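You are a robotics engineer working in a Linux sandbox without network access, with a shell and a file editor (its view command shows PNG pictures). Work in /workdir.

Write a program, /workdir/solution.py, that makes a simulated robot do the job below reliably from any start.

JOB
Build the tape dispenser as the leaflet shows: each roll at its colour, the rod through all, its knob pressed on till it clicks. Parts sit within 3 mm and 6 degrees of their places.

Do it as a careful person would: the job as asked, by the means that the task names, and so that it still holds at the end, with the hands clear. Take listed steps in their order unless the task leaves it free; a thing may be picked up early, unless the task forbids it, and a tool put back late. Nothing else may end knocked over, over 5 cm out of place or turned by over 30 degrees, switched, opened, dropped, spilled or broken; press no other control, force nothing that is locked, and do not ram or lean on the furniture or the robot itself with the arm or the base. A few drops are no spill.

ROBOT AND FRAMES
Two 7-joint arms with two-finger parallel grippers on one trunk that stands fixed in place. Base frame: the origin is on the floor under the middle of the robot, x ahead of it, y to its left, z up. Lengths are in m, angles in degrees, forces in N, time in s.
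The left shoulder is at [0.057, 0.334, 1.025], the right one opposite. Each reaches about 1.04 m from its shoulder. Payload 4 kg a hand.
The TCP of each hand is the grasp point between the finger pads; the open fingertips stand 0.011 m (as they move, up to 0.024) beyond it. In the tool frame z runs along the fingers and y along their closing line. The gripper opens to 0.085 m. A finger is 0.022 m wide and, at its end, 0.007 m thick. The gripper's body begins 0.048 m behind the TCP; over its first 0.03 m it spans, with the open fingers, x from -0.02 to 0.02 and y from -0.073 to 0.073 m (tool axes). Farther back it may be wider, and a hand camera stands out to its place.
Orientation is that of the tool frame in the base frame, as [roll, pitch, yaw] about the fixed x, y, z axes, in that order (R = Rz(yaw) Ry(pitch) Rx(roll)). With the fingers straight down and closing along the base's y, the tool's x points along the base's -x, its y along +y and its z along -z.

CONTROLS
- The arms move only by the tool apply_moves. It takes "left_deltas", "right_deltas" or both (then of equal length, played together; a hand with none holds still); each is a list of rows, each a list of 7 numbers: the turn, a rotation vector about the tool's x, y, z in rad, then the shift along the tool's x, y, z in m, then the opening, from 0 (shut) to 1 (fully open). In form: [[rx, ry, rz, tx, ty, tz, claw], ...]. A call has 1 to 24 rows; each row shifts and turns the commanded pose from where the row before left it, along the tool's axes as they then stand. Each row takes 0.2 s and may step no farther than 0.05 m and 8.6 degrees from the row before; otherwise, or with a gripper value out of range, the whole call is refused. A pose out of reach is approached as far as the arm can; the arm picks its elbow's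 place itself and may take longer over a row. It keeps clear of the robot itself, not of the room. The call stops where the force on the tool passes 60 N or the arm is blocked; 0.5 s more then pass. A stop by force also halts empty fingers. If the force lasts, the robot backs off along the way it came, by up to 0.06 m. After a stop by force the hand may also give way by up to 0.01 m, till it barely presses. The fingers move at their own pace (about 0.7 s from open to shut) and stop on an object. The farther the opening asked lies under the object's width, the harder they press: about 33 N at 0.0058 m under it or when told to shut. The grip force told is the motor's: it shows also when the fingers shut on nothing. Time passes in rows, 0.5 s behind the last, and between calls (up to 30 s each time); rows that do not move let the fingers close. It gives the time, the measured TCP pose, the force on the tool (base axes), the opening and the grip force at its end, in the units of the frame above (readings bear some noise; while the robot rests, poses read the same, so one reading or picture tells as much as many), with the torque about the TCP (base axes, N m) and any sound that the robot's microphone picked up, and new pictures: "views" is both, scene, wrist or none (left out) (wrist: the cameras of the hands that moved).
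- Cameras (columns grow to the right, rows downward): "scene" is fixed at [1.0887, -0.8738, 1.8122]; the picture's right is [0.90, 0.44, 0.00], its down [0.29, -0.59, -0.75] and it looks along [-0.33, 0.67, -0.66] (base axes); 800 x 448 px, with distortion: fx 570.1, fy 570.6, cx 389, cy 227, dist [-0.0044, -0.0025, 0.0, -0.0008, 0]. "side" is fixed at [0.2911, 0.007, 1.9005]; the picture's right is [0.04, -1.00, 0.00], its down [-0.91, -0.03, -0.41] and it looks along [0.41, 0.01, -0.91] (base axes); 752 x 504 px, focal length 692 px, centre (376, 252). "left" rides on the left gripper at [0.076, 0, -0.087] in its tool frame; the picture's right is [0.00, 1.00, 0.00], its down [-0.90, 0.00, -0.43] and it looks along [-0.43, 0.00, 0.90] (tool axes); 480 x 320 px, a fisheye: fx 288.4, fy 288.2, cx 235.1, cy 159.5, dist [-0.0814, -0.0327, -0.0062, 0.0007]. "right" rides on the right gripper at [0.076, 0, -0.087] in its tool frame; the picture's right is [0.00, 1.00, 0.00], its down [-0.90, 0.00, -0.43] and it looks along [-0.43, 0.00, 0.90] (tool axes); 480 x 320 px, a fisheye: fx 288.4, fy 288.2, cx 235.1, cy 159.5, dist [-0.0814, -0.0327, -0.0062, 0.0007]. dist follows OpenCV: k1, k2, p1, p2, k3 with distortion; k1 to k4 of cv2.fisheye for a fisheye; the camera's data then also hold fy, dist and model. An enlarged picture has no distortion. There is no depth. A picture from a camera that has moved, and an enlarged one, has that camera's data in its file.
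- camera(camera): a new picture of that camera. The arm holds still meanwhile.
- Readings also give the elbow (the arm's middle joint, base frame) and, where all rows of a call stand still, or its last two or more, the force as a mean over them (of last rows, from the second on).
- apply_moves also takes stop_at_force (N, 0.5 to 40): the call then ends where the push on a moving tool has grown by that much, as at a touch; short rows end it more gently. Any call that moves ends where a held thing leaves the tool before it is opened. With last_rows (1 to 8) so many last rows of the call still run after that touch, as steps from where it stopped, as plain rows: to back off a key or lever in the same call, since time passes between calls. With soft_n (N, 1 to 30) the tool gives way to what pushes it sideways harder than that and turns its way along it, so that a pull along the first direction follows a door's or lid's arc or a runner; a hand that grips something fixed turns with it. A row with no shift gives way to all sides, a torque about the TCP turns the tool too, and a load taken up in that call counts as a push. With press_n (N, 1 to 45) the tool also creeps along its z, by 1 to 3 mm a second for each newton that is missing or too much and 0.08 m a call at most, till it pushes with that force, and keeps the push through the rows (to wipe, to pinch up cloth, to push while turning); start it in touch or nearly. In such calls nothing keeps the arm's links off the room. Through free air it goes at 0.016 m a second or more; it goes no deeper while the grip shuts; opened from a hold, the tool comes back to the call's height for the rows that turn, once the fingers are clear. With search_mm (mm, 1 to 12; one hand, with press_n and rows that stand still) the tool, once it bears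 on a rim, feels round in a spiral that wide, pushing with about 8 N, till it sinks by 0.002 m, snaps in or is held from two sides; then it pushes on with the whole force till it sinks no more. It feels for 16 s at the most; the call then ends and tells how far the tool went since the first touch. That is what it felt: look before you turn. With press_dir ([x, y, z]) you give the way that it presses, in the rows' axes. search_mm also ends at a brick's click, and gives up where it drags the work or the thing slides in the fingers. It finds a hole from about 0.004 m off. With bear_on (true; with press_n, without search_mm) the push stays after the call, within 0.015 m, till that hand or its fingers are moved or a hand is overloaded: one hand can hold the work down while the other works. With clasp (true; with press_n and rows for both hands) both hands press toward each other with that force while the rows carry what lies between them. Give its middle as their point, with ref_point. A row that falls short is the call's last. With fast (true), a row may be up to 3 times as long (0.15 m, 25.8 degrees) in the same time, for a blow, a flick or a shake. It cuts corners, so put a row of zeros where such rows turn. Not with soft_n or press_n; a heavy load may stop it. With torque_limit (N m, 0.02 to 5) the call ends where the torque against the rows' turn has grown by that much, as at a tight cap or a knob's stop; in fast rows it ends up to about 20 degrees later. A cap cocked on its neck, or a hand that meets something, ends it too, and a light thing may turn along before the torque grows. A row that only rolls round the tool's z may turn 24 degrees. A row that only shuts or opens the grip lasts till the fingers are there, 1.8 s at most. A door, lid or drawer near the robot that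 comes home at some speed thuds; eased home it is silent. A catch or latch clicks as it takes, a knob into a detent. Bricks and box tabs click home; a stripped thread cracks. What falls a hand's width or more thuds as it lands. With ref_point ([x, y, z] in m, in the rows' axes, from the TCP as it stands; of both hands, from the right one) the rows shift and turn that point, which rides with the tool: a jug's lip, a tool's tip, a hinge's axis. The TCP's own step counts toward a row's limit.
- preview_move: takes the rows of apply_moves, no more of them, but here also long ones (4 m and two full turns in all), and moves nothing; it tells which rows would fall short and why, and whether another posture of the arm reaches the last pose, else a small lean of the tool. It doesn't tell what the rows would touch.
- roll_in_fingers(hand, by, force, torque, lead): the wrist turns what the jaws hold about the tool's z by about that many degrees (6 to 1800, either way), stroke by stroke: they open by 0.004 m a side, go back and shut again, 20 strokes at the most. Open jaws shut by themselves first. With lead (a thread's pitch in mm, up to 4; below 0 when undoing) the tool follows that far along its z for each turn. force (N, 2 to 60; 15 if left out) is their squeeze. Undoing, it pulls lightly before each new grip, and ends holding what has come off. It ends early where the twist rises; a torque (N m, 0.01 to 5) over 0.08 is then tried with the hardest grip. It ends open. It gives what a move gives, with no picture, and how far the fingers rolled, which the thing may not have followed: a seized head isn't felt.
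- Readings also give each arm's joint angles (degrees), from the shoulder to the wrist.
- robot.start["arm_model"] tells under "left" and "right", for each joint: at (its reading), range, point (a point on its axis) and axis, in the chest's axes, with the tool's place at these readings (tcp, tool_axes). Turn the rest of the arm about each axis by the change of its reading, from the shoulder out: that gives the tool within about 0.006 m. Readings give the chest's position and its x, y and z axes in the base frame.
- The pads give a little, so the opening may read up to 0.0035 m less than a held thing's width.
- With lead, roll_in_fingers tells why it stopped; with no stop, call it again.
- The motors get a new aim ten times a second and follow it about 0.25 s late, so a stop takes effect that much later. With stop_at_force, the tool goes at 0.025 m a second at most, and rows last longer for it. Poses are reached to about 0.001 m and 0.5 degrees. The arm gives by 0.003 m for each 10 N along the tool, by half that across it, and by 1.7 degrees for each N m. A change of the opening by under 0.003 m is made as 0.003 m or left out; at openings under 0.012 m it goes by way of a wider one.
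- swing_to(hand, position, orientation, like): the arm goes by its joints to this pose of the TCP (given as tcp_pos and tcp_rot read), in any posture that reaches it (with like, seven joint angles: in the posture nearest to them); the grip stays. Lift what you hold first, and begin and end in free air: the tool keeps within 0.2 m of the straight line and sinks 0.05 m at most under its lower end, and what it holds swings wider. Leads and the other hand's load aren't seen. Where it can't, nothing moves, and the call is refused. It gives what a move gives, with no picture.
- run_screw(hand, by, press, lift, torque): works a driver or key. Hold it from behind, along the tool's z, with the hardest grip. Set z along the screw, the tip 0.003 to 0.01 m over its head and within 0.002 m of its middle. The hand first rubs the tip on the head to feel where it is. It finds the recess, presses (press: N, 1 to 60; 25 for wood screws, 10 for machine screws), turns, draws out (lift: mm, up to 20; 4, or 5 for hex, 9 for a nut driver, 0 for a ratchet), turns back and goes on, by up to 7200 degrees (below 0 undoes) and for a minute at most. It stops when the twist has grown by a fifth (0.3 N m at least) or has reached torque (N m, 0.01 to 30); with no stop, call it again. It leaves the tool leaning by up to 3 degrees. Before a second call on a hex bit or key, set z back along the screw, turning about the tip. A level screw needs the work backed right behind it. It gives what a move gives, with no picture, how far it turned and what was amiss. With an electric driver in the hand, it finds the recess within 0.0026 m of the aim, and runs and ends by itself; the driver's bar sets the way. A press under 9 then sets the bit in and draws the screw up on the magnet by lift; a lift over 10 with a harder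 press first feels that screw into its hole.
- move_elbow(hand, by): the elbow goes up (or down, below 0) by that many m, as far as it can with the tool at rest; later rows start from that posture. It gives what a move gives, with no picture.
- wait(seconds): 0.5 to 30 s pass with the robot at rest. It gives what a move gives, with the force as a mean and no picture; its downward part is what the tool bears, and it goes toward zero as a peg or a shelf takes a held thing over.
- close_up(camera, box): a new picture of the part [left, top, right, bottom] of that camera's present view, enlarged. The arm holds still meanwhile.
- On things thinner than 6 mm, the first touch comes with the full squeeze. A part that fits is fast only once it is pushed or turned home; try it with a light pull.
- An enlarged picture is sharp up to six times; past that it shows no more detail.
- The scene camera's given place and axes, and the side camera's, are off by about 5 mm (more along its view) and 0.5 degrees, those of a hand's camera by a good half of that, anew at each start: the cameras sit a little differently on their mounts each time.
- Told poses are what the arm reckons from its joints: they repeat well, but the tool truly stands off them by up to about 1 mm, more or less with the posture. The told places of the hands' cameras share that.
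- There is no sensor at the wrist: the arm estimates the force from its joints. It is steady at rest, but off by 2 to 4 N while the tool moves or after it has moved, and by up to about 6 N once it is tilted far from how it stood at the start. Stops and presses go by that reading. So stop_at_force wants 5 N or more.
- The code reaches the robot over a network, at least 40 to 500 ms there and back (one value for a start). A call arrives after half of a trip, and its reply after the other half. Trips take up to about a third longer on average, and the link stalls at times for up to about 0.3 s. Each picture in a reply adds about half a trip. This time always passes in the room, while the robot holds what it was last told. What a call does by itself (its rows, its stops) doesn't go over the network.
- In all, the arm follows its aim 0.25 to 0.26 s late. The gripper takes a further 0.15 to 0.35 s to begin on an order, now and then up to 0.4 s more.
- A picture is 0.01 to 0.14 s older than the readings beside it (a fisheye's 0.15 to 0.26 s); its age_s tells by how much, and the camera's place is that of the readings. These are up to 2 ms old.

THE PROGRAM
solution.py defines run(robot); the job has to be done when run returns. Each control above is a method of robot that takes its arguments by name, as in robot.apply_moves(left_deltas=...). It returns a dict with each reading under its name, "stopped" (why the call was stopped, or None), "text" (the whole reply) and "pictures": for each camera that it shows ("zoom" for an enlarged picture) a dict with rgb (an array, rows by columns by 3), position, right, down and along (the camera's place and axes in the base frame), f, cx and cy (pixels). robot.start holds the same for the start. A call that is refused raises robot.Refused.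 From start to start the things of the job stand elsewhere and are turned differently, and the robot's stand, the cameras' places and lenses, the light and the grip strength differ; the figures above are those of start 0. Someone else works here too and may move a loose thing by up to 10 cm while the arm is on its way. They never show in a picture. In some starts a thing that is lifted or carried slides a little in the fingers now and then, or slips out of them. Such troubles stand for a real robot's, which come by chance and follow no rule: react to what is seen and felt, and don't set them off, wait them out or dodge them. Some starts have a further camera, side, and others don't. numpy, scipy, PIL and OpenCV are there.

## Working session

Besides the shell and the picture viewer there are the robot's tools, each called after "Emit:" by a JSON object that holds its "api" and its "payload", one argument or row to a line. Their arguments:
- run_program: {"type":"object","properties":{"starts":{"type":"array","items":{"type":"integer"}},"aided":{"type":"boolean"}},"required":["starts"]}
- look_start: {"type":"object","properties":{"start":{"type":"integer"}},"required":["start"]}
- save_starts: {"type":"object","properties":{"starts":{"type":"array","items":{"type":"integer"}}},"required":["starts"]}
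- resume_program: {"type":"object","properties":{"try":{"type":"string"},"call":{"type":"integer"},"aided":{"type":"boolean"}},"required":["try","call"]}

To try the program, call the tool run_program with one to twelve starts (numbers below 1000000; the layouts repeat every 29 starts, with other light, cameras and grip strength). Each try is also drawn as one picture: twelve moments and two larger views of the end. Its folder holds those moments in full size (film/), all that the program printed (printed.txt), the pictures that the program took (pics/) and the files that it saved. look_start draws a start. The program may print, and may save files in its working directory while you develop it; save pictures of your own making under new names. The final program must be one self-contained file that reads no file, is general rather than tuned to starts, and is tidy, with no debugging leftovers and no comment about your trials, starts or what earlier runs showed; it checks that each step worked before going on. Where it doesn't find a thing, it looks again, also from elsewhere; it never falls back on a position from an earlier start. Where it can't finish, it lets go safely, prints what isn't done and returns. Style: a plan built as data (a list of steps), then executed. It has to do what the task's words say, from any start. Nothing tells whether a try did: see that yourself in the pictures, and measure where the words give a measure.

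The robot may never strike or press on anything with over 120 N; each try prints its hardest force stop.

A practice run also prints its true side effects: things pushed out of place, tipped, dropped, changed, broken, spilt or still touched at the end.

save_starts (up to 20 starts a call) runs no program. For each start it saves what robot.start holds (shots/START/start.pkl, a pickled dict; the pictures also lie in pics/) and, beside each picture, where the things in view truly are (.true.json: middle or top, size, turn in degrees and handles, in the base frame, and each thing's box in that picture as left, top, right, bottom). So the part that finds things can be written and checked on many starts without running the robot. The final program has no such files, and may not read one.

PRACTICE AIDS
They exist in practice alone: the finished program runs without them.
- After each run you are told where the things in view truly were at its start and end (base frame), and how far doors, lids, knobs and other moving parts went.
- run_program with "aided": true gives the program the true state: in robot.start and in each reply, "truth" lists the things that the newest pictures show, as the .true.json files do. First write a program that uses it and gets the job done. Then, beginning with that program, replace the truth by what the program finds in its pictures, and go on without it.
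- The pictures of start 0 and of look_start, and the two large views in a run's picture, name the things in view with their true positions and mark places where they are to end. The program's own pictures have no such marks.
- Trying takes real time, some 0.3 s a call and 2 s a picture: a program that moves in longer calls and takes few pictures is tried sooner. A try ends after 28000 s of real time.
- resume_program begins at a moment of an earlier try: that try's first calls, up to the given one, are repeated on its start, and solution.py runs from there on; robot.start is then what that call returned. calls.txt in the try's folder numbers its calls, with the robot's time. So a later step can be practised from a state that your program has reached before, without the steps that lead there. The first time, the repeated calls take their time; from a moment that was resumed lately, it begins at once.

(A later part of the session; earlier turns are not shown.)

```bash
cd /workdir && sed -n 981,1380p solution.py
```

```text
        self.white = table_white(self.lens["rgb"])
        pads = pad_pieces(self.width)
        pictures = [self.look(apply(self.tcp, piece.solid.vertices), 18) for piece in pads]
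        for picture in pictures:
            picture.fingers = []
        fit = fit_pose(pictures, pads, self.tcp, (0.004, 0.004, 0.004, 0.4, 0.4, 0.4),
                       reaches=(0.008, 0.007, 0.004, 0.002, 0.001, 0.0005, 0.0003))
        if fit.share < 0.5:
            raise Trouble(f"the {self.name} camera does not show its fingers clearly")
        self.mount = inv(fit.frame) @ self.tcp @ self.mount


# ---------------------------------------------------------------- what stands where

def hole_contrast(part, frame, pictures, obstacles):
    """How much the part's hole stands out from the face around it, if the part lies this way round."""
    mouths, radius = part.hole
    angles = np.linspace(0, 2 * np.pi, 16, endpoint=False)
    circle = radius * np.c_[np.cos(angles), 0 * angles, np.sin(angles)]
    contrasts = []
    for picture, mouth in itertools.product(pictures, mouths):
        inner, outer = (apply(frame, mouth + scale * circle) for scale in (0.65, 1.35))
        facing = np.sign(mouth[1]) * frame[:3, 1] @ unit(picture.eye - apply(frame, mouth))
        seen = picture.sees(inner, obstacles) & picture.sees(outer, obstacles)
        if facing > 0.25 and seen.sum() >= 10:
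            steps = np.log((picture.colours(inner[seen]) + 0.03) / (picture.colours(outer[seen]) + 0.03))
            contrasts.append(np.linalg.norm(steps, axis=1).mean())
    return max(contrasts, default=0.2)


def rod_pitch(picture, frame):
    """By how much the rod is tipped up from this pose: where its steel ends against the wood behind it; or None."""
    pitches = np.arange(-5, 5, 0.05)
    probes = [(x, ROD_TIP - 0.0025, ROD_RADIUS) for x in (-0.01, -0.001, 0, 0.001, 0.01)]
    tints = chroma(picture.colours(np.array([apply(frame @ turn("x", pitch), probes) for pitch in pitches])))
    blueness = tints[..., 1] - tints[..., 0]
    steel = blueness[:, 1:4].mean(1) > blueness[:, ::4].max(1) + 0.07
    end = np.argmax(np.cumsum(steel - 0.5))
    return pitches[end] if 5 < end < len(pitches) - 5 and steel[:end][-20:].mean() > 0.8 else None


class Scene:
    """The parts as the hands' cameras last saw them."""

    OVERHEAD = (-0.04, 0, 0.26)
    ASLANT = [(-0.02, 0.13, 0.19), (-0.13, 0, 0.19), (-0.02, -0.13, 0.19), (0.11, 0, 0.19)]

    def __init__(self, left, right):
        self.left, self.right = left, right
        self.base = Part("base", base_pieces(), 0)
        self.partitions = [partition_part() for _ in SLOTS]
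        self.rolls = {colour: roll_part(colour) for colour in COLOURS}
        self.rod, self.knob = rod_part(), knob_part()
        self.parts = [self.base, *self.partitions, *self.rolls.values(), self.rod, self.knob]
        self.stands, self.marks = [], None

    def others(self, part):
        """The other parts whose places are known without that of this one."""
        return [other for other in self.parts if other is not part and not other.doubtful
                and (part is not self.base or other.place is None)]

    def things(self, but):
        return [solid for part in self.others(but) for solid in part.solids()]

    def look_alikes(self, part):
        kinds = {"base": ["partition"], "partition": ["partition"], "rod": ["base", "partition"]}.get(part.kind, [])
        return [solid for other in self.others(part) if other.kind in kinds for solid in other.solids()]

    def other(self, hand):
        return self.right if hand is self.left else self.left

    def obstacles(self, hand, but):
        return self.stands + self.things(but) + self.other(hand).solids()

    def fit(self, hand, part, pictures, guess, freedom, reach=0.006, details=()):
        riders = [Piece(solid) for other in self.parts if part is self.base and other.place is not None
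                  for solid in other.solids(other.place)]
        return fit_pose(pictures, [*part.pieces, *details, *riders], guess, freedom, self.obstacles(hand, part),
                        (reach, reach / 2, reach / 4, 0.0008))

    def bedded(self, frame):
        """The rod's frame, pitched so that its shaft rests on what is under it."""
        level = upright(frame[:3, 3], heading(frame))
        sills = box((PARTITION_SIZE[0], 2 * SLOTS[0] + PARTITION_SIZE[1], 2 * (HOLE_HEIGHT - HOLE_RADIUS)))
        supports = self.stands + self.base.solids() + [sills.at(self.base.frame)]
        for pitch in np.arange(15, -15, -0.2) if self.stands else [0]:
            under = apply(level @ turn("x", pitch), [(0, y, -ROD_RADIUS) for y in np.linspace(ROD_TIP / 2, ROD_TIP)])
            if min(under[:, 2].min() - TABLE, *(solid.distance(under).min() for solid in supports)) < 0:
                break
        return level @ turn("x", pitch)

    def on_base(self, part):
        return any(abs(apply(inv(self.base.frame), part.corners())[:, :2] / BASE_SIZE[:2]).max(1) < 0.5)

    def way_into_open(self, part):
        """The free shift that takes the part farthest from what stands round it."""
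        points = part.solids()[0].surface
        walls = [solid for solid in self.stands + self.things(part) if solid.vertices[:, 2].max() > points[:, 2].min() + 0.004]

        def room(way):
            return min(solid.distance(points + way).min() for solid in walls) if anywhere(points + way).all() else -1

        ways = [apply(turn("z", yaw), (length, 0, 0)) for yaw in range(0, 360, 15) for length in (0, 0.015, 0.03)]
        least = min(room(0), 0) - 0.002
        return max((way for way in ways if all(room(share * way) > least for share in (0.25, 0.5, 0.75))), key=room)

    def rod_depth(self):
        """How far the rod has to be drawn back for its tip to be well out of the holes."""
        x, y, z = apply(inv(self.base.frame) @ self.rod.frame, (0, ROD_TIP, 0))
        return max(y - SLOTS[-1] + 0.016, 0) if np.hypot(x, z - HOLE_HEIGHT) < 0.012 else 0

    def move_base(self, frame):
        self.base.frame = frame
        for part in self.parts:
            if part.place is not None:
                part.frame = frame @ part.place

    # ---- finding things

    def survey(self):
        """Finds the parts as they are laid out, and from them the stands that they are in."""
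        rolls = sorted(self.rolls.values(), key=lambda roll: roll.colour == "white")
        self.spot([self.base], self.left.look())
        self.scan_tray(self.left, [self.partitions, [self.knob]])
        self.scan_tray(self.right, [[part] for part in (*rolls, self.rod)])
        for part in (self.knob, self.rod):
            if not part.doubtful:
                part.doubtful = not self.examine(self.nearer_hand(part), part, part.frame, tumbled=False)
        for part in [self.base] + [part for part in self.parts if part.doubtful and part is not self.base]:
            self.find(part)
        self.stands = partition_stand(self.partitions) + roll_stand(rolls) + rod_stand(self.rod) + knob_stand(self.knob)
        self.rod.rest, self.knob.rest = self.rod.frame, self.knob.frame

    def scan_tray(self, hand, groups):
        """Looks for groups of like parts from where the hand is, then from above those of them that it has seen."""
        parts = [part for group in groups for part in group]
        for view in range(3):
            picture = hand.look()
            for part in parts:
                part.doubtful = True
            for group in groups:
                self.spot(group, picture)
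            seen = [part.frame[:3, 3] for part in parts if not part.doubtful]
            if not seen or (view > 0 and len(seen) == len(parts)):
                return
            self.make_room(hand)
            hand.face(np.median(seen, axis=0), (-0.06, 0, 0.3))

    def spot(self, parts, picture):
        """Takes the best matches in the picture for these like parts."""
        least, region = {"base": 0.5, "partition": 0.55, "roll": 0.5}.get(parts[0].kind, 0.4), anywhere
        row = [roll.frame for roll in self.rolls.values() if not roll.doubtful]
        if parts[0].colour == "white" and row:      # it stands out less, but it is next to another roll
            least, region = 0.25, around(row, 0.065)
        for part, (score, frame) in zip(parts, search(parts[0], [picture], self.things(parts[0]), region, count=len(parts))):
            if score > least:
                part.frame, part.doubtful = frame, False

    def nearer_hand(self, part):
        if part.frame is None or self.base.frame is None:
            return self.right if part.kind in ("roll", "rod") else self.left
        return self.left if part.frame[1, 3] > min(self.base.frame[1, 3] - 0.03, 0.05) else self.right

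    def find(self, part):
        """Looks for the part where it last was, then all over the table."""
        part.doubtful, tumbled = True, part is not self.base
        spots = [(self.left if y > 0 else self.right, (0.68, y), anywhere) for y in (0.28, 0.02, -0.25, 0.52, -0.45)]
        if part.frame is not None:
            spots.sort(key=lambda spot: abs(spot[1][1] - part.frame[1, 3]))
            spots.insert(0, (self.nearer_hand(part), part.frame[:2, 3], around([part.frame], 0.15)))
        for hand, spot, region in spots:
            self.make_room(hand)
            hand.face((*spot, TABLE), (-0.04, 0, 0.3))
            for score, frame in search(part, [hand.look()], self.look_alikes(part), region, tumbled, count=2):
                if score > 0.3 and self.examine(hand, part, frame, tumbled):
                    part.doubtful = False
                    return
        raise Trouble(f"the {part} is nowhere to be seen")

    def examine(self, hand, part, guess, tumbled):
        """Looks closely at a likely place, from several sides; tells whether the part is there, and notes how it lies."""
        corners = part.corners(guess)
        middle, span = (corners.min(0) + corners.max(0)) / 2, np.ptp(corners, axis=0)
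        self.make_room(hand)
        pictures = []
        for view in [self.OVERHEAD] + ([] if part is self.base else self.ASLANT):
            hand.face(middle, view)
            pictures.append(hand.look(box(np.maximum(span, 0.6 * span.max()) + 0.025, middle).vertices))
        fit = self.best_fit(hand, part, pictures, guess, tumbled)
        if not part.suits(fit):
            return False
        part.frame = fit.frame
        if part is self.base:
            self.move_base(fit.frame)
            self.marks = self.marks or self.read_marks(pictures[0])
        return True

    def best_fit(self, hand, part, pictures, guess, tumbled):
        """Of the ways in which the part may lie near the guess, the one that suits the pictures best."""
        found = search(part, pictures, self.look_alikes(part), around([guess], 0.035), tumbled, count=3, apart=0.008)
        frames, tilt = [frame for _, frame in found] + [guess], 5 * tumbled
        if part is self.base:
            frames = [frame @ turn("z", 180 * (frame[1, 1] < 0)) for frame in frames]
        elif part is self.rod and tumbled:
            frames, tilt = [self.bedded(frame @ turn("z", yaw)) for frame in frames for yaw in (0, 90, 180, 270)], 0
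        elif tumbled:
            frames.append(laid_down(part, frames[0]))
        freedom = part.freedom((0.004, 0.004, 0.004 if tumbled else 0.001), (tilt, tilt, 3))
        refined = functools.partial(self.fit, hand, part, pictures, freedom=freedom, details=part.details)
        fit = max(map(refined, frames), key=lambda fit: fit.share * fit.count * (1 + part.suits(fit)))
        if part.hole:
            return max(fit, refined(fit.frame @ turn("x", 180)),
                       key=lambda fit: fit.share + hole_contrast(part, fit.frame, pictures, self.obstacles(hand, part)))
        return refined(self.bedded(fit.frame)) if part is self.rod else fit

    def read_marks(self, picture):
        """The colours of the cradles' marks, from left to right."""
        tints = chroma(picture.colours(apply(self.base.frame, [(MARK_X, y, BASE_SIZE[2]) for y in CRADLES])))
        orders = sorted((np.sum((tints - [COLOURS[colour] for colour in order])**2), order)
                        for order in itertools.permutations(COLOURS))
        (least, marks), (next_least, _) = orders[:2]
        if next_least - least < 0.2:
            raise Trouble("the colour marks cannot be read")
        self.base.pieces = base_pieces(marks)
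        return marks

    def make_room(self, hand):
        self.other(hand).go(self.other(hand).aside)

    # ---- following things

    def track(self, hand, part, along, about, reach=0.006):
        """Fits the part to a new picture; tells whether it is about where it was."""
        pictures = [hand.look(part.corners())]
        fit = self.fit(hand, part, pictures, part.frame, part.freedom(along, about), reach,
                       part.details if has_tumbled(part) else ())
        if part.suits(fit):
            part.frame = fit.frame
            if part is self.knob and hole_contrast(part, fit.frame @ turn("x", 180), pictures, []) > 0.6:
                part.frame = fit.frame @ turn("x", 180)
        return part.suits(fit)

    def has_stayed(self, hand, part):
        """Whether the part is still between the open fingers, which may shade much of it."""
        return self.fit(hand, part, [hand.look(part.corners())], part.frame, part.freedom(0.002, 2), 0.004).share > 0.3

    def track_base(self, hand):
        found = self.track(hand, self.base, (0.003, 0.003, 0.001), (0, 0, 1.5))
        self.move_base(self.base.frame)
        return found

    def track_load(self, hand):
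        """Sees how the load sits in the fingers, where it can only have slid and turned along the pads."""
        part, closing = hand.load, abs(hand.grasp.tool[:3, 1])
        freedom = part.freedom(0.004 - 0.0037 * closing, 0.4 + 4 * closing)
        guesses = [shift(z=-slide) @ hand.tcp @ inv(hand.grasp.tool) for slide in (0, 0.008, 0.016)]
        picture = hand.look(np.vstack([part.corners(guess) for guess in guesses]))
        fit = max((self.fit(hand, part, [picture], guess, freedom, reach) for guess in guesses for reach in (0.003, 0.008)),
                  key=lambda fit: fit.share + fit.support - 10 * gap(fit.frame, guesses[0])[0])
        if fit.share > 0.4:
            part.frame, hand.held = fit.frame, inv(hand.tcp) @ fit.frame


# ---------------------------------------------------------------- the job

@dataclass
class Choice:
    """A way to take a part: by which of its frames, with which grasp, and where that frame ends in the base's."""
    frame: np.ndarray
    grasp: Grasp
    place: np.ndarray = None


class Job:
    def __init__(self, robot):
        self.robot = robot
        self.left, self.right = self.hands = Hand(robot, "left"), Hand(robot, "right")
        self.scene = Scene(*self.hands)

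    # ---- choosing grasps

    def endings(self, hand, part, place, run_up):
        """The grasps with which the hand can build the part in: each with its cost and its way of lying there."""
        def effort(place, grasp):
            return max(hand.effort(shift(z=z) @ self.scene.base.frame @ place @ move @ grasp.tool)
                       for move in (np.eye(4), shift(y=run_up)) for z in (0, 0.07))

        places = likenesses(part, place) if part.kind in ("rod", "knob") else [place]
        ends = [(grasp, min(places, key=lambda place: effort(place, grasp))) for grasp in GRASPS[part.kind]]
        return [(grasp.cost + effort(end, grasp), grasp, end) for grasp, end in ends if effort(end, grasp) < np.inf]

    def feasible(self, hand, part, options):
        """Of the costed choices, those that the hand can reach without touching anything else, easiest first."""
        obstacles = self.scene.stands + self.scene.things(part)
        tools = [choice.frame @ choice.grasp.tool for _, choice in options]
        costs = [cost + max(hand.effort(tool), hand.effort(shift(z=0.07) @ tool)) for (cost, _), tool in zip(options, tools)]
        for index in np.argsort(costs):
            tool, choice = tools[index], options[index][1]
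            if (costs[index] < np.inf and clearance(tool, choice.grasp, obstacles, way_out(tool)) > 0.001
                    and hand.reaches(tool)):
                yield choice

    def direct_choice(self, hand, part, place, run_up):
        options = [(cost, Choice(frame, grasp, end)) for cost, grasp, end in self.endings(hand, part, place, run_up)
                   for frame in likenesses(part, part.frame)]
        return next(self.feasible(hand, part, options), None)

    def edge_choice(self, hand, part, place, run_up):
        """A grasp across the edges of a fallen part from which the other hand can take it over."""
        options = [(grasp.cost, Choice(part.frame, grasp)) for grasp in edge_grasps(part)]
        endings = self.endings(self.scene.other(hand), part, place, run_up)
        return next((choice for choice in self.feasible(hand, part, options)
                     if self.meeting(hand, part, choice.grasp.tool, choice.grasp.width, endings)), None)

    def interim_choice(self, hand, part, *_):
        """A grasp by which the rod or the knob can be laid back on its stand, however it lies."""
        options = [(grasp.cost, Choice(levelled(part.frame) @ turn("y", spin), grasp)) for grasp in REGRIPS[part.kind]
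                   if self.laying_back(hand, part, grasp) is not None for spin in range(0, 360, 15)]
        return next(self.feasible(hand, part, options), None)

    def laying_back(self, hand, part, grasp):
        """The tool's pose at which the part, held so, lies on its stand; or None."""
        options = [(yaw / 100, Choice(frame, grasp)) for yaw in ((0, 180) if part.kind == "knob" else (0,))
                   for frame in likenesses(part, part.rest @ turn("z", yaw))[::3]]
        return next((choice.frame @ grasp.tool for choice in self.feasible(hand, part, options)), None)

    def meeting(self, giver, part, tool, width, endings):
        """Where to hold the part out, and the other hand's choice, its frame given in the part's; or None."""
        taker = self.scene.other(giver)
        position = (0.6, np.clip(self.scene.base.frame[1, 3], -0.08, 0.08), TABLE + 0.17)
        spins = [turn("y", spin) for spin in (range(0, 360, 30) if part.round else [0])]
        options = []
        for (cost, grasp, end), spin, flip, forward in itertools.product(endings, spins, (0, 180), (10, 30)):
            choice = Choice(spin @ turn("z", flip), grasp, end)
            tools = {giver: tool, taker: choice.frame @ grasp.tool}
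            if tools[giver][:3, 2] @ tools[taker][:3, 2] < 0.2:
                frame = meeting_frame(tools[self.left], tools[self.right], position, forward)
                options.append((cost + sum(hand.effort(frame @ tools[hand]) for hand in tools), frame, choice))
        for cost, frame, choice in sorted(options, key=lambda option: option[0])[:40]:
            second = frame @ choice.frame @ choice.grasp.tool
            if (cost < np.inf and clearance(second, choice.grasp, gripper_at(frame @ tool, width), -second[:3, 2]) > 0.003
                    and giver.reaches(frame @ tool) and taker.reaches(second)):
                return frame, choice
        return None

    # ---- getting a part into a hand

    def pick_up(self, hand, part, choice, chooser):
        """Takes the part, watching it on the way in, and lifts it clear; gives the choice that it was taken by."""
        scene = self.scene
        scene.make_room(hand)
        turning = np.array([part is not scene.rod, 1, 1])       # the rod's pitch does not show from behind its head
        freedom = (0.002, 2 * turning) if has_tumbled(part) else ((0.004, 0.004, 0.001), (1, 1, 3) * turning)
        for _ in range(4):
            if choice is None:
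                raise Trouble(f"the {part} needs another kind of grip")
            part.frame, tool = choice.frame, choice.frame @ choice.grasp.tool
            hand.opening = choice.grasp.opening
            hand.go(shift(*0.055 * way_out(tool)) @ tool)
            if not scene.track(hand, part, *freedom, 0.008):
                break
            distance, angle = gap(part.frame, choice.frame)
            if distance < 0.01 and angle < 8:
                tool = part.frame @ choice.grasp.tool
                hand.move(shift(*0.045 * way_out(tool)) @ tool)
                if not (hand.feel(tool, 0.02, 7) and scene.has_stayed(hand, part)):
                    break
                for neighbour in scene.parts:
                    neighbour.doubtful |= leans_on(neighbour, part)
                hand.take(part, choice.grasp)
                depth = scene.rod_depth() if part is scene.rod else 0
                way = -depth * part.frame[:3, 1] * (1, 1, 0) if depth else 0.025 * way_out(tool)
                hand.move(shift(*way) @ tool, 0.015)
                hand.rise()
                return choice
            choice = chooser()
        part.doubtful = True
        raise Trouble(f"the {part} is not where it was")

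    def hand_over(self, giver, place, run_up):
        """Passes the load to the other hand, which takes it by its faces; gives that hand's choice."""
        scene, part, taker = self.scene, giver.load, self.scene.other(giver)
        scene.track_load(giver)
        meeting = self.meeting(giver, part, inv(giver.held), giver.width, self.endings(taker, part, place, run_up))
        if meeting is None:
            raise Trouble(f"the {part} cannot be handed over")
        frame, choice = meeting
        giver.go(frame @ inv(giver.held))
        scene.track_load(giver)
        taker.opening = choice.grasp.opening
        for back in (0.09, 0.05):
            taker.move(part.frame @ choice.frame @ choice.grasp.tool @ shift(z=-back))
            if not scene.track(taker, part, 0.002, 2):
                raise Trouble(f"the {taker.name} hand does not see the {part} that is held out to it")
            giver.held = inv(giver.tcp) @ part.frame
        try:
            if not taker.feel(part.frame @ choice.frame @ choice.grasp.tool, 0.01):
                raise Trouble("the hands got in each other's way")
            taker.take(part, choice.grasp)
        except Trouble:
```

```bash
cd /workdir && sed -n 1381,1800p solution.py
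```

```text
            taker.move(taker.aim @ shift(z=-0.06), 0.02)
            raise
        taker.taken_at = shift(*frame[:2, 3], TABLE + part.height - 0.004) @ choice.grasp.tool
        giver.release(0.013)
        giver.move(giver.aim @ shift(z=-0.08), 0.02)
        scene.make_room(taker)
        return choice

    def fetch(self, hands, parts, place, run_up=0.0):
        """Gets the easiest of the parts into one of the hands; gives that hand and where the part's frame is to end."""
        scene = self.scene
        for part in [scene.base, *parts]:
            if part.doubtful:
                scene.find(part)
        parts = sorted(parts, key=lambda part: (not scene.on_base(part), has_tumbled(part), gap(part.frame, scene.base.frame)[0]))
        ways = [self.direct_choice, self.interim_choice if parts[0].kind in REGRIPS else self.edge_choice]
        for way, part, hand in itertools.product(ways, parts, hands):
            chooser = functools.partial(way, hand, part, place, run_up)
            choice = chooser()
            if choice is None:
                continue
            choice = self.pick_up(hand, part, choice, chooser)
            if way == self.direct_choice:
                return hand, choice.place
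            if way == self.edge_choice:
                return scene.other(hand), self.hand_over(hand, place, run_up).place
            hand.taken_at = self.laying_back(hand, part, choice.grasp)
            raise Trouble(f"the {part} has to go back on its stand for a new grip")
        parts[0].doubtful = True
        if parts[0].kind not in REGRIPS:
            self.drag(parts[0])
        raise Trouble(f"the {parts[0]} cannot be gripped where it lies")

    def drag(self, part):
        """Presses the fingertips on a fallen part and draws it to where it has more room."""
        scene, hand, way = self.scene, self.scene.nearer_hand(part), self.scene.way_into_open(part)
        top = shift(*part.frame[:2, 3], part.corners()[:, 2].max() + 0.003)
        options = [(0, Choice(top, grasp_at((0, 0, pad_dip(angle)), lean(angle) @ turn("z", yaw), 0.034, 0.034)))
                   for angle in (0, 15, 30) for yaw in (0, 45, -45, 90, -90)]
        for choice in itertools.islice(self.feasible(hand, part, options), int(way.any())):
            tool, hand.opening = top @ choice.grasp.tool, choice.grasp.opening
            scene.make_room(hand)
            hand.go(tool)
            hand.move(shift(z=0.005) @ tool, 0.02)
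            if not hand.feel(shift(z=-0.015) @ tool):
                hand.play(hand.rows(shift(*way) @ hand.aim, 0.004), press_n=8, press_dir=(-tool[2, :3]).tolist())
                hand.aim, part.frame = hand.tcp.copy(), shift(*way) @ part.frame

    def put_back(self, hand):
        """Sets the hand's load, if it has one, down where it was taken."""
        if hand.load:
            self.scene.make_room(hand)
            hand.go(hand.taken_at)
            hand.feel(hand.taken_at, 0.02)
            hand.load.doubtful = True
            hand.release()

    def recover(self):
        """Leaves both hands empty and clear of everything."""
        for action, hand in itertools.product([self.put_back, Hand.rise] * 2, self.hands):
            try:
                action(hand)
            except (Trouble, self.robot.Refused) as trouble:
                print(f"While clearing the {hand.name} hand: {trouble}")

    # ---- the steps

    def look_around(self):
        for hand in self.hands:
            hand.opening = OPEN
            hand.swing(hand.home)
            hand.calibrate()
        self.scene = Scene(*self.hands)
        self.scene.survey()

    def see_base(self, hand, view):
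        """Checks the base's pose once view() has placed the hand, and looks for the base if it has been moved."""
        for _ in range(3):
            view()
            if self.scene.track_base(hand):
                return
            self.scene.find(self.scene.base)
            self.scene.make_room(hand)
        raise Trouble("the base cannot be made out")

    def watch_base(self):
        self.see_base(self.left, lambda: self.left.face(apply(self.scene.base.frame, (0, 0.03, 0)), Scene.OVERHEAD))

    def lower_in(self, hand, place, seat):
        """Lowers the load to the place, lets go, and checks that it has settled on its seat."""
        scene, part, grasp = self.scene, hand.load, hand.grasp
        aside, end = apply(inv(scene.base.frame), part.frame[:3, 3])[1], BASE_SIZE[1] / 2
        if abs(aside) > end:        # round the base's corner, not over what is built in
            hand.go(scene.base.frame @ shift(-0.09, np.sign(aside) * end - place[1, 3]) @ place @ grasp.tool)
        for back, ahead in ((0.115, 0), (0.13, -0.0015), (0.145, 0.0015)):     # so far back, the load shows against the table
            self.see_base(hand, lambda: hand.go(scene.base.frame @ shift(x=-back) @ place @ grasp.tool))
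            scene.track_load(hand)
            tool = scene.base.frame @ place @ shift(x=ahead) @ inv(hand.held)
            if part.kind == "roll":
                tool[2, 3] = (scene.base.frame @ place @ grasp.tool)[2, 3]
            hand.go(tool)
            hand.move(hand.above(tool, TABLE + (PARTITION_TOP if part.kind == "roll" else BASE_SIZE[2]) + 0.008), 0.02)
            if hand.feel(tool) or hand.tcp[2, 3] - tool[2, 3] < (0.006 if part.kind == "partition" else 0.01):
                break
        else:
            raise Trouble(f"the {part} does not go in")
        hand.release(0.008 if part.kind == "partition" else 0.006)
        self.settle(hand, part, seat)

    def offset(self, hand, part, seat):
        """How far the part is seen to be from its seat: along the rod and in all (m), and its tilt (degrees)."""
        scene, target = self.scene, self.scene.base.frame @ seat
        part.frame, loose = target, part is scene.knob and part.place is None
        freedom = (0.001, 0.002, 0.001 + 0.001 * loose), (2 + 3 * loose) * (part is not scene.rod)
        if not (scene.track(hand, part, *freedom, 0.005) or scene.examine(hand, part, target, tumbled=True)):
            scene.find(part)
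        frames = [levelled(part.frame)] if part.kind in BACKINGS else likenesses(part, part.frame)
        return abs(apply(inv(target), part.frame[:3, 3])[1]), *min(gap(frame, target) for frame in frames)

    def settle(self, hand, part, seat):
        """Checks that the part sits on its seat; a roll that stands to one side is moved into the middle."""
        for corrections in range(3):
            hand.rise()
            hand.grip(0.06)
            along, distance, angle = self.offset(hand, part, seat)
            if along < (0.0016 + 0.0003 * corrections if part.kind == "roll" else 0.003) and distance < 0.005 and angle < 5:
                part.frame, part.place = self.scene.base.frame @ seat, seat
                return
            if part.kind != "roll" or distance > 0.008 or corrections == 2:
                raise Trouble(f"the {part} does not sit in its place")
            self.centre(hand, part, shift(z=ROLL_RELEASE - ROLL_SEAT) @ seat)

    def centre(self, hand, roll, place):
        """Lifts a roll a little by its top and lets it go at the place."""
        endings = self.endings(hand, roll, place, 0)
        if not endings:
            raise Trouble(f"the {hand.name} hand cannot reach the {roll}")
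        target, grasp = self.scene.base.frame @ place, min(endings, key=lambda ending: ending[0])[1]
        tool, hand.opening = target @ shift(y=(inv(target) @ roll.frame)[1, 3]) @ grasp.tool, ROLL_WIDTH + 0.008
        hand.go(tool)
        hand.move(shift(z=0.015) @ tool)
        if hand.feel(tool):
            hand.take(roll, grasp)
            hand.move(shift(z=0.004) @ tool)
            hand.move(shift(z=0.004) @ target @ grasp.tool)
            hand.release(0.006)

    def seat_partition(self, slot):
        seat = shift(0, SLOTS[slot], PARTITION_SEAT)
        loose = [part for part in self.scene.partitions if part.place is None]
        self.lower_in(*self.fetch(self.hands, loose, shift(z=-0.0005) @ seat), seat)

    def seat_roll(self, cradle):
        roll = self.scene.rolls[self.scene.marks[cradle]]
        self.lower_in(*self.fetch(self.hands[::-1], [roll], shift(0, CRADLES[cradle], ROLL_RELEASE)),
                      shift(0, CRADLES[cradle], ROLL_SEAT))

    def sight(self, hand, side, obstacles):
        """The base's frame as the hand sees the outermost partition and its hole from that side."""
        base, pieces = self.scene.base.frame, end_face(side)
        picture = hand.look(apply(base, pieces[1].solid.vertices), 4)
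        fit = fit_pose([picture], pieces, base, (0.002, 0.0004, 0.0015, 0, 0, 0), obstacles, (0.004, 0.002, 0.001, 0.0006))
        if fit.share < 0.3:
            raise Trouble("the hole for the rod is not to be seen")
        return fit.frame

    def aim_rod(self, start):
        """Brings the rod's tip before the first hole; gives the base's frame as seen from there."""
        hand, rod, base = self.right, self.scene.rod, self.scene.base.frame
        hand.move(base @ start @ inv(hand.held), 0.02)
        for _ in range(3):
            tip = box((0.03, 0.07, 0.04), (0, ROD_TIP - 0.02, 0))
            pictures = [hand.look(solid.vertices) for solid in (rod.solids()[0], tip.at(rod.frame))]
            fit = fit_pose(pictures, rod_part(STEEL_ON_WOOD).pieces, rod.frame, (0.0004, 0.002, 0.003, 0, 0, 0.7),
                           reaches=(0.008, 0.004, 0.002, 0.001))
            pitch = rod_pitch(pictures[1], fit.frame)
            if fit.share < 0.3 or pitch is None:
                break
            rod.frame = fit.frame @ turn("x", pitch)
            hand.held, base = inv(hand.tcp) @ rod.frame, self.sight(hand, -1, rod.solids())
            miss = np.linalg.norm(apply(base @ start, (0, ROD_TIP, 0)) - apply(rod.frame, (0, ROD_TIP, 0)))
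            hand.move(base @ start @ inv(hand.held))
            if miss < 0.003:
                return base
        raise Trouble("the rod's tip cannot be brought before the hole")

    def thread_rod(self):
        scene, hand, rod = self.scene, self.right, self.scene.rod
        travel = ROD_TIP - HEAD_HALF
        run_up = shift(y=-travel - 0.016)
        _, place = self.fetch([hand], [rod], shift(0, ROD_HOME - 0.0005, HOLE_HEIGHT), run_up[1, 3])
        hand.go(scene.base.frame @ place @ run_up @ inv(hand.held))
        self.left.opening = OPEN
        for _ in range(3):
            self.watch_base()
            hand.go(scene.base.frame @ place @ run_up @ inv(hand.held))
            base, before = self.aim_rod(place @ run_up), scene.base.frame
            for depth in [PITCH * i + 0.01 for i in range(len(SLOTS))] + [travel]:
                free = hand.feel(base @ place @ shift(y=depth - travel) @ inv(hand.held))
                if not (scene.track_base(self.left) and free and gap(scene.base.frame, before)[0] < 0.004):
                    break
            else:
                hand.release(0.012)
                rod.place, rod.pieces[1].look = shift(0, ROD_HOME, ROD_REST), None
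                scene.move_base(scene.base.frame)
                hand.move(shift(*-0.02 * base[:3, 1]) @ hand.aim)
                return
            hand.move(base @ place @ run_up @ inv(hand.held), 0.01)
        raise Trouble("the rod does not pass through the holes")

    def back(self, hand, part):
        """Sets the hand's shut fingers just behind the rod's head or the knob."""
        stop = min((frame @ BACKINGS[part.kind] for frame in likenesses(part, part.frame)), key=hand.effort)
        behind = shift(*0.015 * hand.side * part.frame[:3, 1]) @ stop
        if gap(hand.aim, stop)[0] > 0.025:
            hand.go(behind)
        if gap(hand.aim, stop)[0] > 0.025 or hand.width > 0.002:
            hand.move(behind, 0.02)
            hand.grip(0)
        if hand.width > 0.002:
            hand.grip(0.04)
            raise Trouble(f"the {hand.name} hand's fingers have caught on something")
        hand.move(stop, 0.005)

    def both(self, along, count, **options):
        """Moves the left and the right hand so far along the rod; tells whether a click was heard."""
        axis = self.scene.base.frame[:3, 1]
        left, right = (hand.rows(shift(*way * axis) @ hand.aim, count=count) + hand.still()
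                       for hand, way in zip(self.hands, along))
        reply = self.robot.apply_moves(left_deltas=left, right_deltas=right, **options)
        for hand in self.hands:
            hand.read(reply)
            hand.aim = hand.tcp.copy()
        return "snap" in str(reply.get("heard"))

    def offer_knob(self):
        """Pushes the knob over the rod's tip as far as its catch."""
        scene, hand, knob = self.scene, self.left, self.scene.knob
        run_up, seat = shift(y=KNOB_DEPTH + 0.016), shift(0, ROD_HOME + KNOB_ON_ROD, ROD_REST)
        scene.make_room(hand)
        self.watch_base()
        _, place = self.fetch([hand], [knob], seat, run_up[1, 3])
        self.right.opening = 0
        self.back(self.right, scene.rod)
        hand.go(scene.base.frame @ place @ run_up @ inv(hand.held))
        for x, z in KNOB_TRIES:
            hand.move(scene.base.frame @ place @ run_up @ inv(hand.held), 0.02)
            scene.track_load(hand)
            base = self.sight(hand, 1, scene.rod.solids() + knob.solids()) @ shift(x, 0, z)
            hand.move(base @ place @ shift(y=KNOB_DEPTH + 0.005) @ inv(hand.held), 0.005)
            hand.feel(base @ place @ shift(y=-0.003) @ inv(hand.held), 0.002, 6)
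            short = apply(inv(base @ place), knob.frame[:3, 3])[1]
            if short < 0.004:
                hand.release(0.011)
                hand.move(shift(*0.024 * base[:3, 1]) @ hand.aim, 0.005)
                return self.check_knob(shift(y=short) @ seat)
        raise Trouble("the knob does not go onto the rod")

    def check_knob(self, place):
        knob = self.scene.knob
        knob.place = None
        if self.offset(self.left, knob, place)[1] > 0.007:
            raise Trouble("the knob has come off the rod")
        knob.frame, knob.place = self.scene.base.frame @ place, place

    def press_knob(self):
        """Presses knob and rod together between both hands, harder and harder, till it clicks."""
        scene, knob = self.scene, self.scene.knob
        if knob.place is None:
            self.offer_knob()
        self.back(self.right, scene.rod)
        self.back(self.left, knob)
        clicked = any(self.both((0, 0), 7, clasp=True, press_n=force) for force in (6, 12, 18, 24, 32, 39, 45))
        for way in (0.0015, -0.003) if clicked else ():       # leaves the rod in the middle of its play
            self.both((way, way), 4, clasp=True, press_n=6)
        self.both((0.04, -0.04), 8)
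        if not clicked:
            self.left.grip(0.04)
            self.check_knob(knob.place)
            raise Trouble("the knob did not click")
        scene.rod.place, knob.place = (shift(0, ROD_HOME - 0.001 + y, ROD_REST) for y in (0, KNOB_ON_ROD))

    def check_all(self):
        scene = self.scene
        for part in [scene.rod, *(scene.rolls[colour] for colour in scene.marks[::-1]), scene.knob]:
            hand = self.left if part is not scene.rod else self.right
            scene.make_room(hand)
            hand.opening = 0.06
            self.see_base(hand, lambda: hand.face(part.frame[:3, 3], Scene.OVERHEAD))
            self.settle(hand, part, part.place)

    def withdraw(self):
        for hand in self.hands:
            hand.go(hand.aside)


# ---------------------------------------------------------------- the plan

@dataclass
class Step:
    name: str
    action: object
    arguments: tuple = ()
    attempts: int = 8


PLAN = [
    Step("find the parts", Job.look_around, attempts=2),
    *(Step(f"partition into slot {slot + 1}", Job.seat_partition, (slot,)) for slot in range(len(SLOTS))),
    *(Step(f"roll onto mark {cradle + 1}", Job.seat_roll, (cradle,)) for cradle in range(len(CRADLES))),
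    Step("rod through all", Job.thread_rod),
    Step("knob onto the rod", Job.offer_knob),
    Step("knob pressed till it clicks", Job.press_knob, attempts=3),
    Step("last look at rod, rolls and knob", Job.check_all, attempts=3),
    Step("hands clear", Job.withdraw, attempts=2),
]


def carry_out(job, step):
    for _ in range(step.attempts):
        try:
            step.action(job, *step.arguments)
            return True
        except (Trouble, job.robot.Refused) as trouble:
            print(f"{step.name}: {trouble}")
            job.recover()
    return False


def run(robot):
    job = Job(robot)
    for index, step in enumerate(PLAN):
        if not carry_out(job, step):
            carry_out(job, PLAN[-1])
            print("Not done:", "; ".join(step.name for step in PLAN[index:-1] or [step]))
            return
    print("The dispenser is built.")
```

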